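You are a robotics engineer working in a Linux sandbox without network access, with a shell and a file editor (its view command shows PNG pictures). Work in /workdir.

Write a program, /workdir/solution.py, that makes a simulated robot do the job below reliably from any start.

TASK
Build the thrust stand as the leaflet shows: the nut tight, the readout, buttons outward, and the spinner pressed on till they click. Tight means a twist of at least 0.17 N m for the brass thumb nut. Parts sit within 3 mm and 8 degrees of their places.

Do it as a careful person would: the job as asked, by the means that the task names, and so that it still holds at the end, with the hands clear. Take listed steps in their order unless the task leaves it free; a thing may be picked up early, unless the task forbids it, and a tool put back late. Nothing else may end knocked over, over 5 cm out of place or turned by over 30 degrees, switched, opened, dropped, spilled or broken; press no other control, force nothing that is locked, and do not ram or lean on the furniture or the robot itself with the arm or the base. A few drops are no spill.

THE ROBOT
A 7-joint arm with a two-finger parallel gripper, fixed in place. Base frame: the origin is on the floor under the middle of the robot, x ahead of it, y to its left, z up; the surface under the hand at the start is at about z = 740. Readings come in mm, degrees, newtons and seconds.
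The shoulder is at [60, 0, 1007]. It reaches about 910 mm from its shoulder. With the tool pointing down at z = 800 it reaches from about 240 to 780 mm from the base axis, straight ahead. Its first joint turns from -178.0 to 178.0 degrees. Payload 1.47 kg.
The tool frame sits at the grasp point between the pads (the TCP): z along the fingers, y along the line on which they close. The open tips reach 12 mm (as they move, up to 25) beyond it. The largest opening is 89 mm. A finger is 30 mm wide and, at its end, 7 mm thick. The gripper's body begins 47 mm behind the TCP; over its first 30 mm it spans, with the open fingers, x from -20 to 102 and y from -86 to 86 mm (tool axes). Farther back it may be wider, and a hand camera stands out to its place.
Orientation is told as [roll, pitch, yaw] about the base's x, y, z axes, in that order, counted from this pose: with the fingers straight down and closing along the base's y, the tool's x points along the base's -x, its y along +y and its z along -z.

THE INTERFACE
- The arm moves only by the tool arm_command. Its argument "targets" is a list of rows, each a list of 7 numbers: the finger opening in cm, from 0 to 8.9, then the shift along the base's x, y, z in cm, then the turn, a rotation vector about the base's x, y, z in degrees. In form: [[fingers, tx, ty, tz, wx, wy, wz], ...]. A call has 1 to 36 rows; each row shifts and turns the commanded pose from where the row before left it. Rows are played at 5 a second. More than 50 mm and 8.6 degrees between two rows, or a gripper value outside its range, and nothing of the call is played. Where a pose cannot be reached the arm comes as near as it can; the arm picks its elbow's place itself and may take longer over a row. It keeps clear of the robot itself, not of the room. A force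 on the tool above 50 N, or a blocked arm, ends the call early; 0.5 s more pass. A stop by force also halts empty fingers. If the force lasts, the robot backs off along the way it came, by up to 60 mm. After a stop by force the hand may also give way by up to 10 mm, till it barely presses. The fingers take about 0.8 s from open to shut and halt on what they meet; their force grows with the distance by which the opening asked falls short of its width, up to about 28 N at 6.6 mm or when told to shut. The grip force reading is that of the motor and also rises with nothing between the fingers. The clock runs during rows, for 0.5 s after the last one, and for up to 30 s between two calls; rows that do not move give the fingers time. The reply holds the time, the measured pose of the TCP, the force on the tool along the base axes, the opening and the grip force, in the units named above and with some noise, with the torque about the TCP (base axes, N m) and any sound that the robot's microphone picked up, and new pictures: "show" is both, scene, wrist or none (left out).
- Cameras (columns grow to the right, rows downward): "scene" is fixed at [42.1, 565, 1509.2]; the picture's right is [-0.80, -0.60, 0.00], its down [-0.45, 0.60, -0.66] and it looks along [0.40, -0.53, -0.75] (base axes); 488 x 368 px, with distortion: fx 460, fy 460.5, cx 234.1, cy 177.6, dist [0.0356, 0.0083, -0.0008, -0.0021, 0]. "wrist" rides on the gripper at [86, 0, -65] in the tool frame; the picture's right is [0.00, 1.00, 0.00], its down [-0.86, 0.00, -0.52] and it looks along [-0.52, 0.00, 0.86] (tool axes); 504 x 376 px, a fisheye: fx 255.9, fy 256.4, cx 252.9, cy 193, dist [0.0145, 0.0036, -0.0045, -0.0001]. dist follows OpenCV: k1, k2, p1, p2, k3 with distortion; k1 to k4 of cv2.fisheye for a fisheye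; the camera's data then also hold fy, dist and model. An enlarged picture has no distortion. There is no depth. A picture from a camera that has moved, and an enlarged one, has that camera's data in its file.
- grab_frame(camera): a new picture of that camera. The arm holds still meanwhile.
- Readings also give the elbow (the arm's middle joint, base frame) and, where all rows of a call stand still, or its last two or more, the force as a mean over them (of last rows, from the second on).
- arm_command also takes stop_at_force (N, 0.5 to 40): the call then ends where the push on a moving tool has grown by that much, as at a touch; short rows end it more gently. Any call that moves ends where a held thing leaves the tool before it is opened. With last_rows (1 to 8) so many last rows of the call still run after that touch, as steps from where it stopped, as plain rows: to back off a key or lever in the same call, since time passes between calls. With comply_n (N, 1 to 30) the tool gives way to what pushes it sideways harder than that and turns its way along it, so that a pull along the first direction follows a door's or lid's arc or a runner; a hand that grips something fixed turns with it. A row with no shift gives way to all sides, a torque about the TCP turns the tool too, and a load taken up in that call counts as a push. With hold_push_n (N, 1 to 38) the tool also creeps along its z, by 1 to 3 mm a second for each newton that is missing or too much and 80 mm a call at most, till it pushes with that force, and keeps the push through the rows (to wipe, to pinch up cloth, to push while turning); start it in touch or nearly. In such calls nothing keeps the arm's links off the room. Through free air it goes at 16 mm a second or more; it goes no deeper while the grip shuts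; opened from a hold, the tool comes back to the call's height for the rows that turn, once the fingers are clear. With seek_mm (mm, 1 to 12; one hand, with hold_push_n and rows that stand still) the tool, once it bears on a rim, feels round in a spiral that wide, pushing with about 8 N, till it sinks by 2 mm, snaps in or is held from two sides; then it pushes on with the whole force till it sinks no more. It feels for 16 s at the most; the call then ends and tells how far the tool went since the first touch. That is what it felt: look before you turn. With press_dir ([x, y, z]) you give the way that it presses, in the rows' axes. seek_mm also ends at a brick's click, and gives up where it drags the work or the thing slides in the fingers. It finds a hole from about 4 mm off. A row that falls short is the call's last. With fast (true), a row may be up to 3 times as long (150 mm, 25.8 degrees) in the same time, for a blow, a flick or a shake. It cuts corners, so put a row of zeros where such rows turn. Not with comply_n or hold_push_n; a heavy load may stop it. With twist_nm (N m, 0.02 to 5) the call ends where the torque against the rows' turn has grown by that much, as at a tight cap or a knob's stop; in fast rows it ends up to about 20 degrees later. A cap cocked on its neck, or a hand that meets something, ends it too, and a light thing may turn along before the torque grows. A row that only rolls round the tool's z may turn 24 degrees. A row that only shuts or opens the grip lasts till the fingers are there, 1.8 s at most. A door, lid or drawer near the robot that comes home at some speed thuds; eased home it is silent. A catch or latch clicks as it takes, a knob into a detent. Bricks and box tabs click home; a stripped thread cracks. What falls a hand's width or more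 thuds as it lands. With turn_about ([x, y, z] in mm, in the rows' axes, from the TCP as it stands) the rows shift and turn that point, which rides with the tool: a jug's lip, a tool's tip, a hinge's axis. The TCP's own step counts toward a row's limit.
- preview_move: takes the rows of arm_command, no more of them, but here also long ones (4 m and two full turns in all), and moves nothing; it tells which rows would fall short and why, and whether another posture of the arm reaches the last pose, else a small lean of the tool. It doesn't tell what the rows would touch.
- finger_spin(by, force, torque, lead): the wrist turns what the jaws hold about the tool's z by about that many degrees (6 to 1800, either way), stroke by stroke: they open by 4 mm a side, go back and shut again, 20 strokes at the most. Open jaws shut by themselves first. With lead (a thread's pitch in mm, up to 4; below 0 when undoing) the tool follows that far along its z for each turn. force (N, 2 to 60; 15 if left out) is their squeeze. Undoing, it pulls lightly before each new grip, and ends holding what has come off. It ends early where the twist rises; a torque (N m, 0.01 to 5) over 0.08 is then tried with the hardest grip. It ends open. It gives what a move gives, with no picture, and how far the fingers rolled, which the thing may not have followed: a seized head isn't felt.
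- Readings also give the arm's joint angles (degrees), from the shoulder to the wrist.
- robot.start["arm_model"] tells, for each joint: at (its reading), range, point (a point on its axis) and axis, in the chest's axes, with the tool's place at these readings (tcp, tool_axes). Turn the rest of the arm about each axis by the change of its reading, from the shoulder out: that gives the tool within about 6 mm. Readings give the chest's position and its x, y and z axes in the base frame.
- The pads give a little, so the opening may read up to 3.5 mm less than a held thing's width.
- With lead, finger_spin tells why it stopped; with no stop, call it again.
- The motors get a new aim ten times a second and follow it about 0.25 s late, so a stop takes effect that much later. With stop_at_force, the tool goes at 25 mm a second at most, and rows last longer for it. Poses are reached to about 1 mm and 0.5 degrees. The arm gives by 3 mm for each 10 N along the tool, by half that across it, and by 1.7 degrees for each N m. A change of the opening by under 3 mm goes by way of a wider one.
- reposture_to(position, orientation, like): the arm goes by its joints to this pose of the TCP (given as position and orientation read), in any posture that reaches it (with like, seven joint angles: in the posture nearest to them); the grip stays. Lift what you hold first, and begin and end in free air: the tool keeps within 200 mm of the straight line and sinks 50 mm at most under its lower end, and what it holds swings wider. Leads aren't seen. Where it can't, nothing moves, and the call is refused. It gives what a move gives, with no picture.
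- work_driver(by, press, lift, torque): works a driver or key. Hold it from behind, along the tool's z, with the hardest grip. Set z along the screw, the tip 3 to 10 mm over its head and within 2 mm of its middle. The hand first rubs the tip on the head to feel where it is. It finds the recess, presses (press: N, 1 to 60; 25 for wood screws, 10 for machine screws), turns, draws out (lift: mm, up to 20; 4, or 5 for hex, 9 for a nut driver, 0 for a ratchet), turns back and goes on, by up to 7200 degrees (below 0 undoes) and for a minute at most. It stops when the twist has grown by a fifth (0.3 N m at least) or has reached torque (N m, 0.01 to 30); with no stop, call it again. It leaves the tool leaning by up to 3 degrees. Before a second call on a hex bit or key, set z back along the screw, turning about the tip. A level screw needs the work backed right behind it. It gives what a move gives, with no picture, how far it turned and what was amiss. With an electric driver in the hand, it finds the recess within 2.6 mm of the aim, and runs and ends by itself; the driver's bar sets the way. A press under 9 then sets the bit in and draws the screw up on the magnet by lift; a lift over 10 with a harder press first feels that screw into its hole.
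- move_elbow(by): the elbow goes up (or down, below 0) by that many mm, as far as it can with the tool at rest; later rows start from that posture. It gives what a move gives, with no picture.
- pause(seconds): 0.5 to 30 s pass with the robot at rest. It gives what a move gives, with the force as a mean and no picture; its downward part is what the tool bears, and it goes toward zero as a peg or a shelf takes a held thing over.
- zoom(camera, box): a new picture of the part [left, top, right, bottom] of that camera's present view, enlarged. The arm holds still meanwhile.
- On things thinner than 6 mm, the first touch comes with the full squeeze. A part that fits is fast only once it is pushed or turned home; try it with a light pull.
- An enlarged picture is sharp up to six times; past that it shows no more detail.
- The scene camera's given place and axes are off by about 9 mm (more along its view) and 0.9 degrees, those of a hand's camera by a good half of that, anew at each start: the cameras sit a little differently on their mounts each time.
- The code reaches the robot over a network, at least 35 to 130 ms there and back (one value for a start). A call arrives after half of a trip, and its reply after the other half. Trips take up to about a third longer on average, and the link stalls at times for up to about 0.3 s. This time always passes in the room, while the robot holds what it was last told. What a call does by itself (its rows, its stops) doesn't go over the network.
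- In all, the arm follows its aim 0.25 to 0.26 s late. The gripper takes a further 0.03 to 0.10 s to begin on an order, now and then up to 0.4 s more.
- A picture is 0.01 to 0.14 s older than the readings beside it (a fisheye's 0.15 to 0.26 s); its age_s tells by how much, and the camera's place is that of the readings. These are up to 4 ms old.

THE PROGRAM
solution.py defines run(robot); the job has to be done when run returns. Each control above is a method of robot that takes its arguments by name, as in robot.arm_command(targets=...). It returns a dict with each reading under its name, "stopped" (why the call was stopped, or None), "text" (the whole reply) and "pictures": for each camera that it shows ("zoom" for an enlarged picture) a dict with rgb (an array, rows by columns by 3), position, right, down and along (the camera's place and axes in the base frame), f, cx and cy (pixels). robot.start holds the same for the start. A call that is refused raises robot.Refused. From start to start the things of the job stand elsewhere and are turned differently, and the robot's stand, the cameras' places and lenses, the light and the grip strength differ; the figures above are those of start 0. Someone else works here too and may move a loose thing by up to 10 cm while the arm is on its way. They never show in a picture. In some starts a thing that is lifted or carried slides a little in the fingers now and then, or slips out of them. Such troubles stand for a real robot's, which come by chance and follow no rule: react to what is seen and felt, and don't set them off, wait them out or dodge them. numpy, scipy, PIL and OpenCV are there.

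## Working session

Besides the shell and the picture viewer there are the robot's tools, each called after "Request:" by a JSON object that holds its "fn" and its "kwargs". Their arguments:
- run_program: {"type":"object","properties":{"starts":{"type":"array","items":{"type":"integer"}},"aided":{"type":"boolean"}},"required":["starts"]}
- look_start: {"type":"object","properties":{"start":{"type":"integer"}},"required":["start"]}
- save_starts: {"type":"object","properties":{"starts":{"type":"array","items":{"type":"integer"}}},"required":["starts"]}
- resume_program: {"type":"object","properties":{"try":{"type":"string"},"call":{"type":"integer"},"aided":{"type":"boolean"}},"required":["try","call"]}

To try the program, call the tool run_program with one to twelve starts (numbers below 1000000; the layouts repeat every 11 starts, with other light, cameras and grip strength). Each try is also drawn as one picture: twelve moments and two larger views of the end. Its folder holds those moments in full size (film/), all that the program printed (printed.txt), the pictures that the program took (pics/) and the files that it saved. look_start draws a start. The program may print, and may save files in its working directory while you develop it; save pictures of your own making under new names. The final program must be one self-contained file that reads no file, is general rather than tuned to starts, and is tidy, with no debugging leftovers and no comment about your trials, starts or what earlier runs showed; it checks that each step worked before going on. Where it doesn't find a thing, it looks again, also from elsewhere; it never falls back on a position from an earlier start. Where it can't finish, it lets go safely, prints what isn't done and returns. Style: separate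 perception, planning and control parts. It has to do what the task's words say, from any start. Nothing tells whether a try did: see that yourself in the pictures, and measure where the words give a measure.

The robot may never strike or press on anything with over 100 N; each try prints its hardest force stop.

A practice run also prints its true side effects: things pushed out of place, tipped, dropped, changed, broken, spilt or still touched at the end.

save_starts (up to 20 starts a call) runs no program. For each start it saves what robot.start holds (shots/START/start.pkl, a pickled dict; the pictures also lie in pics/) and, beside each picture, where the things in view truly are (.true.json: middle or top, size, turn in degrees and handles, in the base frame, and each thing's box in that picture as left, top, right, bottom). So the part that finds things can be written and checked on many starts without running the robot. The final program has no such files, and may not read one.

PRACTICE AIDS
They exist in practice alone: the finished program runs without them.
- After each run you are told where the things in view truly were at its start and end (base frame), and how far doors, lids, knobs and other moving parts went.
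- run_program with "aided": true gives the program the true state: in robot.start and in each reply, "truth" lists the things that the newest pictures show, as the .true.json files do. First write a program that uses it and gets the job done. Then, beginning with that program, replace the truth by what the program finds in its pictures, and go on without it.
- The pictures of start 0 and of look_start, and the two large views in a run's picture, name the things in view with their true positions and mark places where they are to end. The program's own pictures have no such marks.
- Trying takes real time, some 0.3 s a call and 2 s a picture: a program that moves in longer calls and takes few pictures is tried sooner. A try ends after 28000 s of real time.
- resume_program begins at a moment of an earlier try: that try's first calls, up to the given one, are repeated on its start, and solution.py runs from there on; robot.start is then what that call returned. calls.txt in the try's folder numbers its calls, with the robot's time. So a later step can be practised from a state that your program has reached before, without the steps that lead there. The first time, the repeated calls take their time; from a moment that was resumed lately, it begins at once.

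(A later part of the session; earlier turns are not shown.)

```bash
cd /workdir && wc -l src/*.py dev/*.py && ls runs && wc -l runs/013_start0/printed.txt
```

```text
    87 src/a_head.py
   163 src/b_shape.py
   251 src/c_kit.py
   577 src/d_see.py
   328 src/e_plan.py
   552 src/f_act.py
    70 dev/debug.py
    70 dev/exp_a.py
    74 dev/exp_b.py
    49 dev/explib.py
    17 dev/fing.py
    18 dev/leaf.py
    20 dev/lib.py
    68 dev/measure.py
    21 dev/measure2.py
    28 dev/measure3.py
    67 dev/pshapes.py
    29 dev/t_plan.py
    21 dev/t_spots.py
    13 dev/t_survey.py
    83 dev/tri0.py
  2606 total
002_start1
003_start0
004_start0
005_start0
006_start0
007_start0
008_start0
008_start1
008_start10
008_start2
008_start3
008_start4
008_start5
008_start6
008_start7
008_start8
008_start9
009_start0
010_start0
011_start0
012_start0
013_start0
186 runs/013_start0/printed.txt
```

```bash
cd /workdir && cat src/a_head.py src/b_shape.py src/c_kit.py
```

```text
"""Builds the thrust stand of the leaflet with one arm and its wrist camera.

The file has four parts: models (the shapes of the kit, the room and the hand), perception (fits those
shapes to pictures), planning (grips, set-downs and clear ways) and control (motions, fitting, checks).
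Lengths are in mm, angles in degrees and forces in N; a pose is a 4 x 4 matrix in the base frame.
"""
from contextlib import suppress
from dataclasses import dataclass, field
from functools import cache
from itertools import islice, product

import cv2
import numpy as np
from scipy.spatial import cKDTree
from scipy.spatial.transform import Rotation

# ======================================================================================================
# Geometry
# ======================================================================================================

X, Y, Z = np.eye(3)
TOOL_DOWN = np.diag([-1.0, 1.0, -1.0])


def unit(v):
    v = np.asarray(v, float)
    return v / (np.linalg.norm(v, axis=-1, keepdims=True) + 1e-12)


def turn(vector):
    """The rotation matrix of a rotation vector in degrees."""
    return Rotation.from_rotvec(np.radians(vector)).as_matrix()


def turn_of(matrix):
    """The rotation vector, in degrees, of a rotation matrix."""
    return Rotation.from_matrix(matrix).as_rotvec(degrees=True)


def pose(rotation=np.eye(3), origin=(0, 0, 0)):
    result = np.eye(4)
    result[:3, :3], result[:3, 3] = rotation, origin
    return result


def inverse(frame):
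    return pose(frame[:3, :3].T, -frame[:3, :3].T @ frame[:3, 3])


def apply(frame, points):
    return np.asarray(points, float) @ frame[:3, :3].T + frame[:3, 3]


def shifted(frame, offset):
    return pose(frame[:3, :3], frame[:3, 3] + offset)


def nudged(frame, step, pivot=(0, 0, 0)):
    """The frame after a shift step[:3] and a turn step[3:] about a pivot, all in its own axes."""
    rotation = turn(step[3:])
    return frame @ pose(rotation, step[:3] + pivot - rotation @ pivot)


def angle_between(a, b):
    return float(np.degrees(np.arccos(np.clip(unit(a) @ unit(b), -1, 1))))


def aligning(a, b):
    """The smallest rotation that takes direction a to direction b."""
    axis = np.cross(a, b)
    if np.linalg.norm(axis) < 1e-9:
        axis = np.cross(a, X if abs(unit(a)[0]) < 0.9 else Y)
    return turn(unit(axis) * angle_between(a, b))


def heading(vector):
    return float(np.degrees(np.arctan2(vector[1], vector[0])))


def wrapped(angle):
    return (angle + 180.0) % 360.0 - 180.0


def facing(angle):
    return np.array([np.cos(np.radians(angle)), np.sin(np.radians(angle)), 0.0])


# ======================================================================================================
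# Models
# ======================================================================================================

COLOURS = ("yellow", "orange", "red", "green", "blue", "black", "light")


def rectangle(x, y, length, width):
    return np.array([x, y]) + np.array([[1, -1], [1, 1], [-1, 1], [-1, -1]]) * [length / 2, width / 2]


def circle(x, y, radius, count=16):
    angles = np.arange(count) * 2 * np.pi / count
    return np.array([x, y]) + radius * np.c_[np.cos(angles), np.sin(angles)]


def lifted(outline, z):
    return np.c_[outline, np.full(len(outline), z)]


def box_planes(middle, size):
    """A box as rows (normal, offset) of the planes that bound it."""
    return np.array([np.r_[side * axis, side * axis @ middle + axis @ size / 2]
                     for axis in (X, Y, Z) for side in (1, -1)])


class Shape:
    """A rigid thing as convex solids, with samples of its edges, curved faces and colours.

    Solids hide what is behind them; bulk only keeps the hand away.
    """

    def __init__(self, spacing):
        self.spacing = spacing
        self.solids, self.bulk, self.edges, self.curved, self.patches = [], [], [], [], []

    def _spread(self, a, b, spacing):
        count = max(1, int(round(np.linalg.norm(b - a) / spacing)))
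        return a + (b - a) * ((np.arange(count) + 0.5) / count)[:, None]

    def edge(self, a, b, normal, other_normal):
        a, b = np.asarray(a, float), np.asarray(b, float)
        for point in self._spread(a, b, self.spacing):
            self.edges.append(np.r_[point, unit(b - a), normal, other_normal])

    def mark(self, outline, normal, colour=None):
        """A closed outline drawn on a flat face."""
        normal = unit(normal)
        for a, b in zip(outline, np.roll(outline, -1, 0)):
            self.edge(a, b, normal, normal)
        if colour:
            middle = outline.mean(0)
            spots = middle + 0.45 * (outline[::max(1, len(outline) // 4)] - middle)
            self.paint(spots, normal, colour)

    def paint(self, points, normal, colour):
        for point in np.atleast_2d(points):
            self.patches.append(np.r_[point, normal, COLOURS.index(colour)])

    def box(self, x, y, length, width, low, high, colour=None, corner=0.0):
        """An upright box whose upright edges are rounded by corner."""
        corners = rectangle(x, y, length - 2 * corner, width - 2 * corner)
        normals = [X, Y, -X, -Y]
        for index, normal in enumerate(normals):
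            ends = [np.r_[corners[(index + k) % 4], 0] + corner * normal for k in (0, 1)]
            self.edge(ends[0] + low * Z, ends[1] + low * Z, normal, -Z)
            self.edge(ends[0] + high * Z, ends[1] + high * Z, normal, Z)
            pivot = np.r_[corners[(index + 1) % 4], 0]
            if corner < 1.5:
                following = normals[(index + 1) % 4]
                at = pivot + 0.8 * corner * (normal + following)
                self.edge(at + low * Z, at + high * Z, normal, following)
            else:
                for angle in np.arange(3, 90, 6) + 90 * index:
                    self._curved_line(pivot + corner * facing(angle) + low * Z, (high - low) * Z, facing(angle))
            if colour:
                for along, up in product((0.15, 0.85), (0.3, 0.7)):
                    spot = ends[0] + along * (ends[1] - ends[0]) + (low + up * (high - low)) * Z
                    self.paint(spot, normal, colour)
        planes = list(box_planes((x, y, (low + high) / 2), (length, width, high - low)))
        for index in range(4 if corner >= 1.5 else 0):
            normal = facing(45 + 90 * index)
            planes.append(np.r_[normal, normal[:2] @ corners[(index + 1) % 4] + corner])
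        self.solids.append(np.array(planes))

    def _curved_line(self, start, run, normal):
        for point in self._spread(start, start + run, self.spacing):
            self.curved.append(np.r_[point, normal])

    def lathe(self, x, y, profile, colour=None, rims=(0, -1)):
        """A convex solid of revolution; profile lists (radius, height) upward, rims its visible rings."""
        axis = np.array([x, y, 0.0])
        profile = np.array(profile, float)
        steps = np.diff(profile, axis=0)
        slopes = unit(np.c_[steps[:, 1], -steps[:, 0]])
        planes = [np.r_[Z, profile[-1, 1]], np.r_[-Z, -profile[0, 1]]]
        for (radius, z), step, slope in zip(profile, steps, slopes):
            for angle in range(0, 360, 6):
                out = facing(angle)
                start, normal = axis + radius * out + z * Z, slope[0] * out + slope[1] * Z
                run = step[0] * out + step[1] * Z
                self._curved_line(start, run, normal)
                if angle % 30 == 0:
                    planes.append(np.r_[normal, normal @ start])
                    if colour and np.linalg.norm(step) > 3:
                        self.paint(start + run / 2, normal, colour)
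        self.solids.append(np.array(planes))
        beside = np.r_[[[0, -1]], slopes, [[0, 1]]]
        for index in np.array(rims, int) % len(profile):
            radius, z = profile[index]
            count = max(8, int(round(2 * np.pi * radius / self.spacing)))
            for angle in np.arange(count) * 360 / count:
                out = facing(angle)
                normals = [n[0] * out + n[1] * Z for n in beside[index:index + 2]]
                self.edges.append(np.r_[axis + radius * out + z * Z, facing(angle + 90), normals[0], normals[1]])

    def done(self):
        self.edges = np.array(self.edges).reshape(-1, 12)
        self.curved = np.array(self.curved).reshape(-1, 6)
        self.patches = np.array(self.patches).reshape(-1, 7)
        self.points = np.r_[self.edges[:, :3], self.curved[::5, :3]]
        self.low, self.high = self.points.min(0), self.points.max(0)
        self.middle = (self.low + self.high) / 2
        self.radius = float(np.linalg.norm(self.points - self.middle, axis=1).max())
        self.planes = np.concatenate(self.solids + self.bulk)
        self.firsts = np.cumsum([0] + [len(planes) for planes in self.solids + self.bulk])[:-1]
        return self

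    def distance(self, points):
        """A lower bound on the distance of points, in the shape's frame, from the shape."""
        return np.maximum.reduceat(self.planes[:, :3] @ np.transpose(points) - self.planes[:, 3:], self.firsts).min(0)

    def hides(self, eye, points):
        """Which points lie behind the shape as seen from eye, all in the shape's frame."""
        room = self.planes[:, 3] - 0.3 - self.planes[:, :3] @ eye
        rate = self.planes[:, :3] @ (points - eye).T + 1e-9
        reach = room[:, None] / rate
        enter = np.maximum.reduceat(np.where(rate < 0, reach, 0), self.firsts)
        leave = np.minimum.reduceat(np.where(rate > 0, reach, 1), self.firsts)
        return (np.maximum(enter, 0) < np.minimum(leave, 1))[:len(self.solids)].any(0)

    def outline(self, eye, samples=None):
        """Points and directions of the edges and silhouettes that show from eye; samples thins them out."""
        edges, curved = self.edges, self.curved
        sight = unit(eye - edges[:, :3])
        edges = edges[np.maximum((sight * edges[:, 6:9]).sum(1), (sight * edges[:, 9:12]).sum(1)) > 0.1]
        sight = unit(eye - curved[:, :3])
        rim = np.abs((sight * curved[:, 3:6]).sum(1)) < 0.055
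        points = np.r_[edges[:, :3], curved[rim, :3]]
        tangents = np.r_[edges[:, 3:6], unit(np.cross(curved[rim, 3:6], sight[rim]))]
        if samples and len(points) > samples:
            chosen = np.linspace(0, len(points) - 1, samples).astype(int)
            points, tangents = points[chosen], tangents[chosen]
        shown = ~self.hides(eye, points)
        return points[shown], tangents[shown]

    def colours(self, eye):
        """Points and colour numbers of the patches that show from eye."""
        patches = self.patches[(unit(eye - self.patches[:, :3]) * self.patches[:, 3:6]).sum(1) > 0.3]
        patches = patches[~self.hides(eye, patches[:, :3])]
        return patches[:, :3], patches[:, 6].astype(int)


TABLE_HEIGHT = 740.0
BASE_THICKNESS = 15.2
BOARD_THICKNESS = 8.0
BOARD_SIZE = (520.0, 280.0)
LEAFLET_LEAN = 28.0
CLUTTER_HEIGHT = 50.0


def base_shape():
    shape = Shape(2.5)
    shape.box(0, 0, 169.0, 119.1, 0, 15.2, corner=3)
    shape.edges, shape.curved = [edge for edge in shape.edges if edge[2] > 1], []
    shape.paint([(x, y, 15.2) for x, y in product((-72, 50, 72), (-20, 10, 45))], Z, "blue")
    shape.box(-20, -34, 60.2, 38.1, 15.2, 17.1)
    shape.paint([(x, y, 17.1) for x, y in product((-44, -20, 4), (-46, -22))], Z, "black")
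    shape.box(-32, 22, 39.7, 25.7, 15.2, 27.8, corner=1)
    shape.edges = [edge for edge in shape.edges if edge[11] >= 0]
    shape.paint([(x, y, 27.8) for x, y in product((-47, -30), (14, 30))], Z, "light")
    for x in (-38, -2):
        shape.lathe(x, -34, [(2, 17.1), (2, 25.5), (1.25, 26.8)], rims=(-1,))
    shape.curved = []
    shape.lathe(-40, 22, [(3, 27.8), (3, 60), (2.1, 61)])
    shape.lathe(-21, 22, [(2, 27.8), (2, 35), (1.2, 36.3)], rims=(-1,))
    shape.lathe(24, 22, [(4.4, 23), (4, 27.1)], rims=(-1,))
    return shape.done()


def readout_shape():
    shape = Shape(1.5)
    shape.box(0, 0, 60.1, 38.1, 0, 20, "yellow", corner=3)
    shape.mark(lifted(rectangle(0, 5, 48, 18), 20.3), Z)
    shape.paint([(-18, 5, 20.3), (-10, 9, 20.3), (-10, 1, 20.3)], Z, "light")
    shape.paint([(x, y, 20) for x, y in product((-26.5, 0, 26.5), (-14, 16.5))], Z, "yellow")
    shape.paint([(x, y, 0) for x, y in product((-25, -10, 10, 25), (-11, 5, 11))], -Z, "yellow")
    shape.mark(lifted(circle(-14, -11, 3.9), 20.5), Z, "red")
    shape.mark(lifted(circle(14, -11, 3.9), 20.5), Z, "black")
    return shape.done()


def cell_shape():
    shape = Shape(1.5)
    shape.box(0, 0, 86, 22, 0, 20, corner=0.3)
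    shape.box(32, 0, 10, 10, 20, 30.2)
    shape.mark(lifted(rectangle(7, 0, 21.6, 19), 20.8), Z, "light")
    for (x, radius), (z, normal) in product(((-32, 3.3), (-13, 2.35)), ((20, Z), (0, -Z))):
        shape.mark(lifted(circle(x, 0, radius, 12), z), normal)
    for side in (1, -1):
        for x in (1, 13):
            disc = circle(x, 10, 5.5)
            shape.mark(np.c_[disc[:, 0], np.full(len(disc), 11 * side), disc[:, 1]], side * Y, "black")
    return shape.done()


def nut_shape():
    shape = Shape(1.5)
    shape.lathe(0, 0, [(11.7, 3), (11.7, 15)], "yellow")
    shape.lathe(0, 0, [(7, 0), (7, 3)], rims=(0,))
    for z, normal in ((15, Z), (0, -Z)):
        shape.mark(lifted(circle(0, 0, 3.2), z), normal)
    for z, normal in ((15, Z), (3, -Z)):
        shape.paint(lifted(circle(0, 0, 9, 8), z), normal, "yellow")
    return shape.done()


def post_shape():
    shape = Shape(1.5)
    shape.box(0, 0, 21.9, 21.9, 0, 60, "red", corner=0.5)
    shape.box(0, 0, 10, 10, 60, 69)
    shape.mark(lifted(rectangle(0, 0, 10.7, 10.7), 0), -Z)
    for z, normal in ((60, Z), (0, -Z)):
        shape.paint(lifted(rectangle(0, 0, 16, 16), z), normal, "red")
    return shape.done()


def motor_shape():
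    shape = Shape(1.5)
    shape.box(0, 0, 30, 30, 0, 13.7, "black")
    shape.lathe(0, 0, [(14, 18), (14, 32), (14, 34.5), (12.9, 37.1)], rims=(1, -1))
    shape.lathe(0, 0, [(2.5, 37.1), (2.5, 54.8), (1.6, 56)], rims=(-1,))
    for angle in range(0, 360, 90):
        shape.mark(lifted(circle(*(9.6 * facing(angle + 45))[:2], 2.35, 10), 37.3), Z)
        shape.paint(9 * facing(angle) + 37.1 * Z, Z, "orange")
    for angle in range(0, 360, 30):
        shape.paint(14 * facing(angle) + 34 * Z, facing(angle), "orange")
    return shape.done()


def propeller_shape():
    shape = Shape(2.0)
    shape.lathe(0, 0, [(7.4, 0), (7.4, 10)], "green")
    shape.mark(lifted(circle(0, 0, 2.75), 10), Z)
    chords = np.array([(7, 3.6), (15, 5.3), (25, 7.7), (35, 8.3), (45, 7.8), (55, 5.9), (63, 2.4)])
    for blade in (1, -1):
        for side in (1, -1):
            line = np.c_[blade * chords[:, 0], blade * side * chords[:, 1], 5.1 + 0.35 * side * chords[:, 1]]
            for a, b in zip(line, line[1:]):
                shape.edge(a, b, Z, -Z)
        shape.paint([(blade * x, 0, 5.1) for x in (18, 30, 42, 54)], Z, "green")
    shape.bulk += [box_planes((x, 0, 5.1), size) for x, size in ((-41, (45, 17, 6)), (0, (40, 12, 5)), (41, (45, 17, 6)))]
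    return shape.done()


def spinner_shape():
    shape = Shape(1.0)
    heights = np.linspace(0, 0.99, 12) ** 0.7
    dome = [(10 * np.sqrt(1 - h * h), 9 + 16 * h) for h in heights]
    shape.lathe(0, 0, [(10, 0), (10, 7.3)] + dome, "light", rims=(0, 1))
    shape.paint(lifted(circle(0, 0, 4, 4), 23.5), Z, "light")
    return shape.done()


def board_shape():
    """The work board, with its origin in the middle of its top."""
    shape = Shape(8.0)
    shape.box(0, 0, *BOARD_SIZE, -BOARD_THICKNESS, 0)
    return shape.done()


def leaflet_shape():
    """The leaning leaflet, with its origin on the table under the middle of its front edge."""
    shape = Shape(6.0)
    face = pose(turn(X * (90 - LEAFLET_LEAN)), (0, 0, 1))
    normal = face[:3, 2]
    shape.mark(apply(face, lifted(rectangle(0, 148.5, 420, 297), 0)), normal)
    shape.mark(apply(face, lifted(rectangle(0, 139, 400, 260), 0)), normal)
    shape.mark(apply(face, lifted(rectangle(100, 46, 98, 68), 0)), normal)
    lines = [(-200, 96, 200, 96), (-200, 183, 200, 183), (0, 9, 0, 269), (-100, 96, -100, 269), (100, 96, 100, 269)]
    for x0, y0, x1, y1 in lines:
        shape.edge(*apply(face, [(x0, y0, 0), (x1, y1, 0)]), normal, normal)
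    shape.paint(apply(face, [(x, y, 0) for x, y in product((-180, -30, 25, 175), (30, 70))]), normal, "light")
    shape.paint(apply(face, [(x, y, 0) for x, y in product((58, 142), (18, 74))]), normal, "blue")
    planes = box_planes((0, 97, 132), (420, 194, 266))
    shape.solids.append(np.r_[planes, [np.r_[normal, normal @ face[:3, 3]]]])
    return shape.done()


@dataclass(frozen=True, eq=False)
class Hold:
    """Two faces of a part that the pads can take.

    It has their normal, their distance, a spot between them, and how far past that the fingertips reach.
    """
    axis: np.ndarray
    width: float
    spot: tuple
    depth: float
    cost: float = 0.0


@dataclass(frozen=True, eq=False)
class Part:
    """A part of the kit. Its frame has the origin in the middle of its foot, and z up as fitted.

    Its seat is at place in the frame of parent, or of the base; it goes on from entry above that, with the
    force push. turns is how many ways round it fits, 0 for any. rests are the directions that can be on top
    when it lies loose, and stands those on which it may be put down.
    """
    name: str
    shape: Shape
    colour: str
    parent: object
    place: tuple
    entry: float
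    push: float
    turns: int
    rests: tuple
    stands: tuple
    holds: tuple
    clicks: bool = False
    thread: float = 0.0


def round_holds(width, spot, depth):
    return tuple(Hold(facing(angle), width, spot, depth) for angle in range(0, 180, 30))


BASE, BOARD, LEAFLET = base_shape(), board_shape(), leaflet_shape()
READOUT = Part("readout", readout_shape(), "yellow", None, (-20, -34, 17), entry=10, push=25, turns=1,
               rests=(Z, Y, -Y, X, -X, -Z), stands=(Z, Y, -Y), clicks=True,
               holds=(Hold(Y, 38, (0, 0, 11), 6), Hold(X, 60, (0, 0, 11), 6, 10), Hold(Z, 20, (0, 12, 10), 5, 20)))
CELL = Part("load cell", cell_shape(), "", None, (-8, 22, 28), entry=33, push=10, turns=1,
            rests=(Z, Y, -Y, -Z, X, -X), stands=(Z, Y, -Y, X, -X),
            holds=(Hold(Y, 22, (-24, 0, 11), 6), Hold(Y, 22, (-14, 0, 11), 6, 5), Hold(Y, 22, (0, 0, 11), 6, 10),
                   Hold(Y, 22, (20, 0, 11), 6, 25), Hold(X, 86, (0, 0, 10), 6, 30), Hold(Z, 20, (-24, 0, 10), 6, 20)))
NUT = Part("thumb nut", nut_shape(), "yellow", None, (-40, 22, 48), entry=13, push=4, turns=0,
           rests=(Z, -Z, X), stands=(Z, X), thread=6.0,
           holds=round_holds(24, (0, 0, 9), 5) + (Hold(Z, 15, (0, 0, 7.5), 6, 20),))
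POST = Part("motor post", post_shape(), "red", CELL, (32, 0, 20), entry=11, push=10, turns=4,
            rests=(Z, X), stands=(Z,),
            holds=tuple(Hold(axis, 22, (0, 0, z), 10, cost) for axis in (X, Y) for z, cost in ((45, 0), (28, 8))))
MOTOR = Part("motor", motor_shape(), "orange", POST, (0, 0, 60), entry=10, push=10, turns=4,
             rests=(Z, X), stands=(Z,),
             holds=tuple(Hold(axis, width, (0, 0, z), depth, cost) for axis in (X, Y)
                         for width, z, depth, cost in ((30, 8, 4.5, 0), (28, 27, 7, 12))))
PROPELLER = Part("propeller", propeller_shape(), "green", MOTOR, (0, 0, 37), entry=19, push=6, turns=2,
                 rests=(Z,), stands=(Z,), holds=(Hold(Y, 14.8, (0, 0, 6), 4),))
SPINNER = Part("spinner", spinner_shape(), "", MOTOR, (0, 0, 47), entry=9, push=25, turns=0,
               rests=(Z, X), stands=(Z,), clicks=True, holds=round_holds(20, (0, 0, 7), 4.5))
STEPS = (READOUT, CELL, NUT, POST, MOTOR, PROPELLER, SPINNER)
NUT_PITCH = 1.0
NUT_TORQUE = 0.26

MAX_OPENING = 89.0
CAMERA_TILT = 31.15
CAMERA_IN_TOOL = pose(turn(-Y * CAMERA_TILT) @ turn(Z * 90), (86.3, 0, -64.45))


def tip_reach(opening):
    """How far the fingertips reach beyond the TCP; the fingers swing on links 55 mm long."""
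    return 12 + np.sqrt(55 ** 2 - (opening / 2 - 9) ** 2) - 42.04


def finger_boxes(opening):
    """The fingers as (middle, size) boxes in the tool's frame."""
    tip = tip_reach(opening)
    sections = [(30, 0, 7, tip - 17, tip), (30, 0, 14, tip - 28, tip - 17), (38, 1, 24, tip - 48, tip - 28),
                (40, 4, 42, -47, tip - 48)]
    return [((0, side * (opening / 2 + (inner + outer) / 2), (back + front) / 2), (width, outer - inner, front - back))
            for width, inner, outer, back, front in sections for side in (1, -1)]


@cache
def fingers_shape(opening):
    """The fingers, a little enlarged, as something that hides what lies behind it."""
    shape = Shape(50.0)
    for (x, y, z), (length, width, height) in finger_boxes(opening):
        shape.box(x, y, length + 2, width + 2, z - height / 2 - 1, z + height / 2 + 1)
    return shape.done()


BODY_BOXES = [((0, 0, -74), (40, 172, 54)), ((0, 0, -114), (80, 120, 74)), ((83, 0, -74), (42, 40, 54)),
              ((65, 0, -120), (60, 40, 60))]
LINK_RADIUS = 62.0


def box_surface(middle, size, spacing):
    lines = [np.linspace(-0.5, 0.5, 1 + int(np.ceil(length / spacing))) for length in size]
    points = np.array(list(product(*lines)))
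    return middle + size * points[np.abs(points).max(1) == 0.5]


@cache
def hand_points(opening):
    """Points on the hand in the tool's frame, and the room that each of them needs."""
    fingers = finger_boxes(opening)
    groups = [(fingers[:4], 5, 0.0), (fingers[4:], 10, 2.0), (BODY_BOXES, 18, 4.0)]
    sets = [(box_surface(middle, np.array(size), spacing), room) for boxes, spacing, room in groups
            for middle, size in boxes]
    return np.concatenate([points for points, _ in sets]), np.concatenate([[room] * len(p) for p, room in sets])
```

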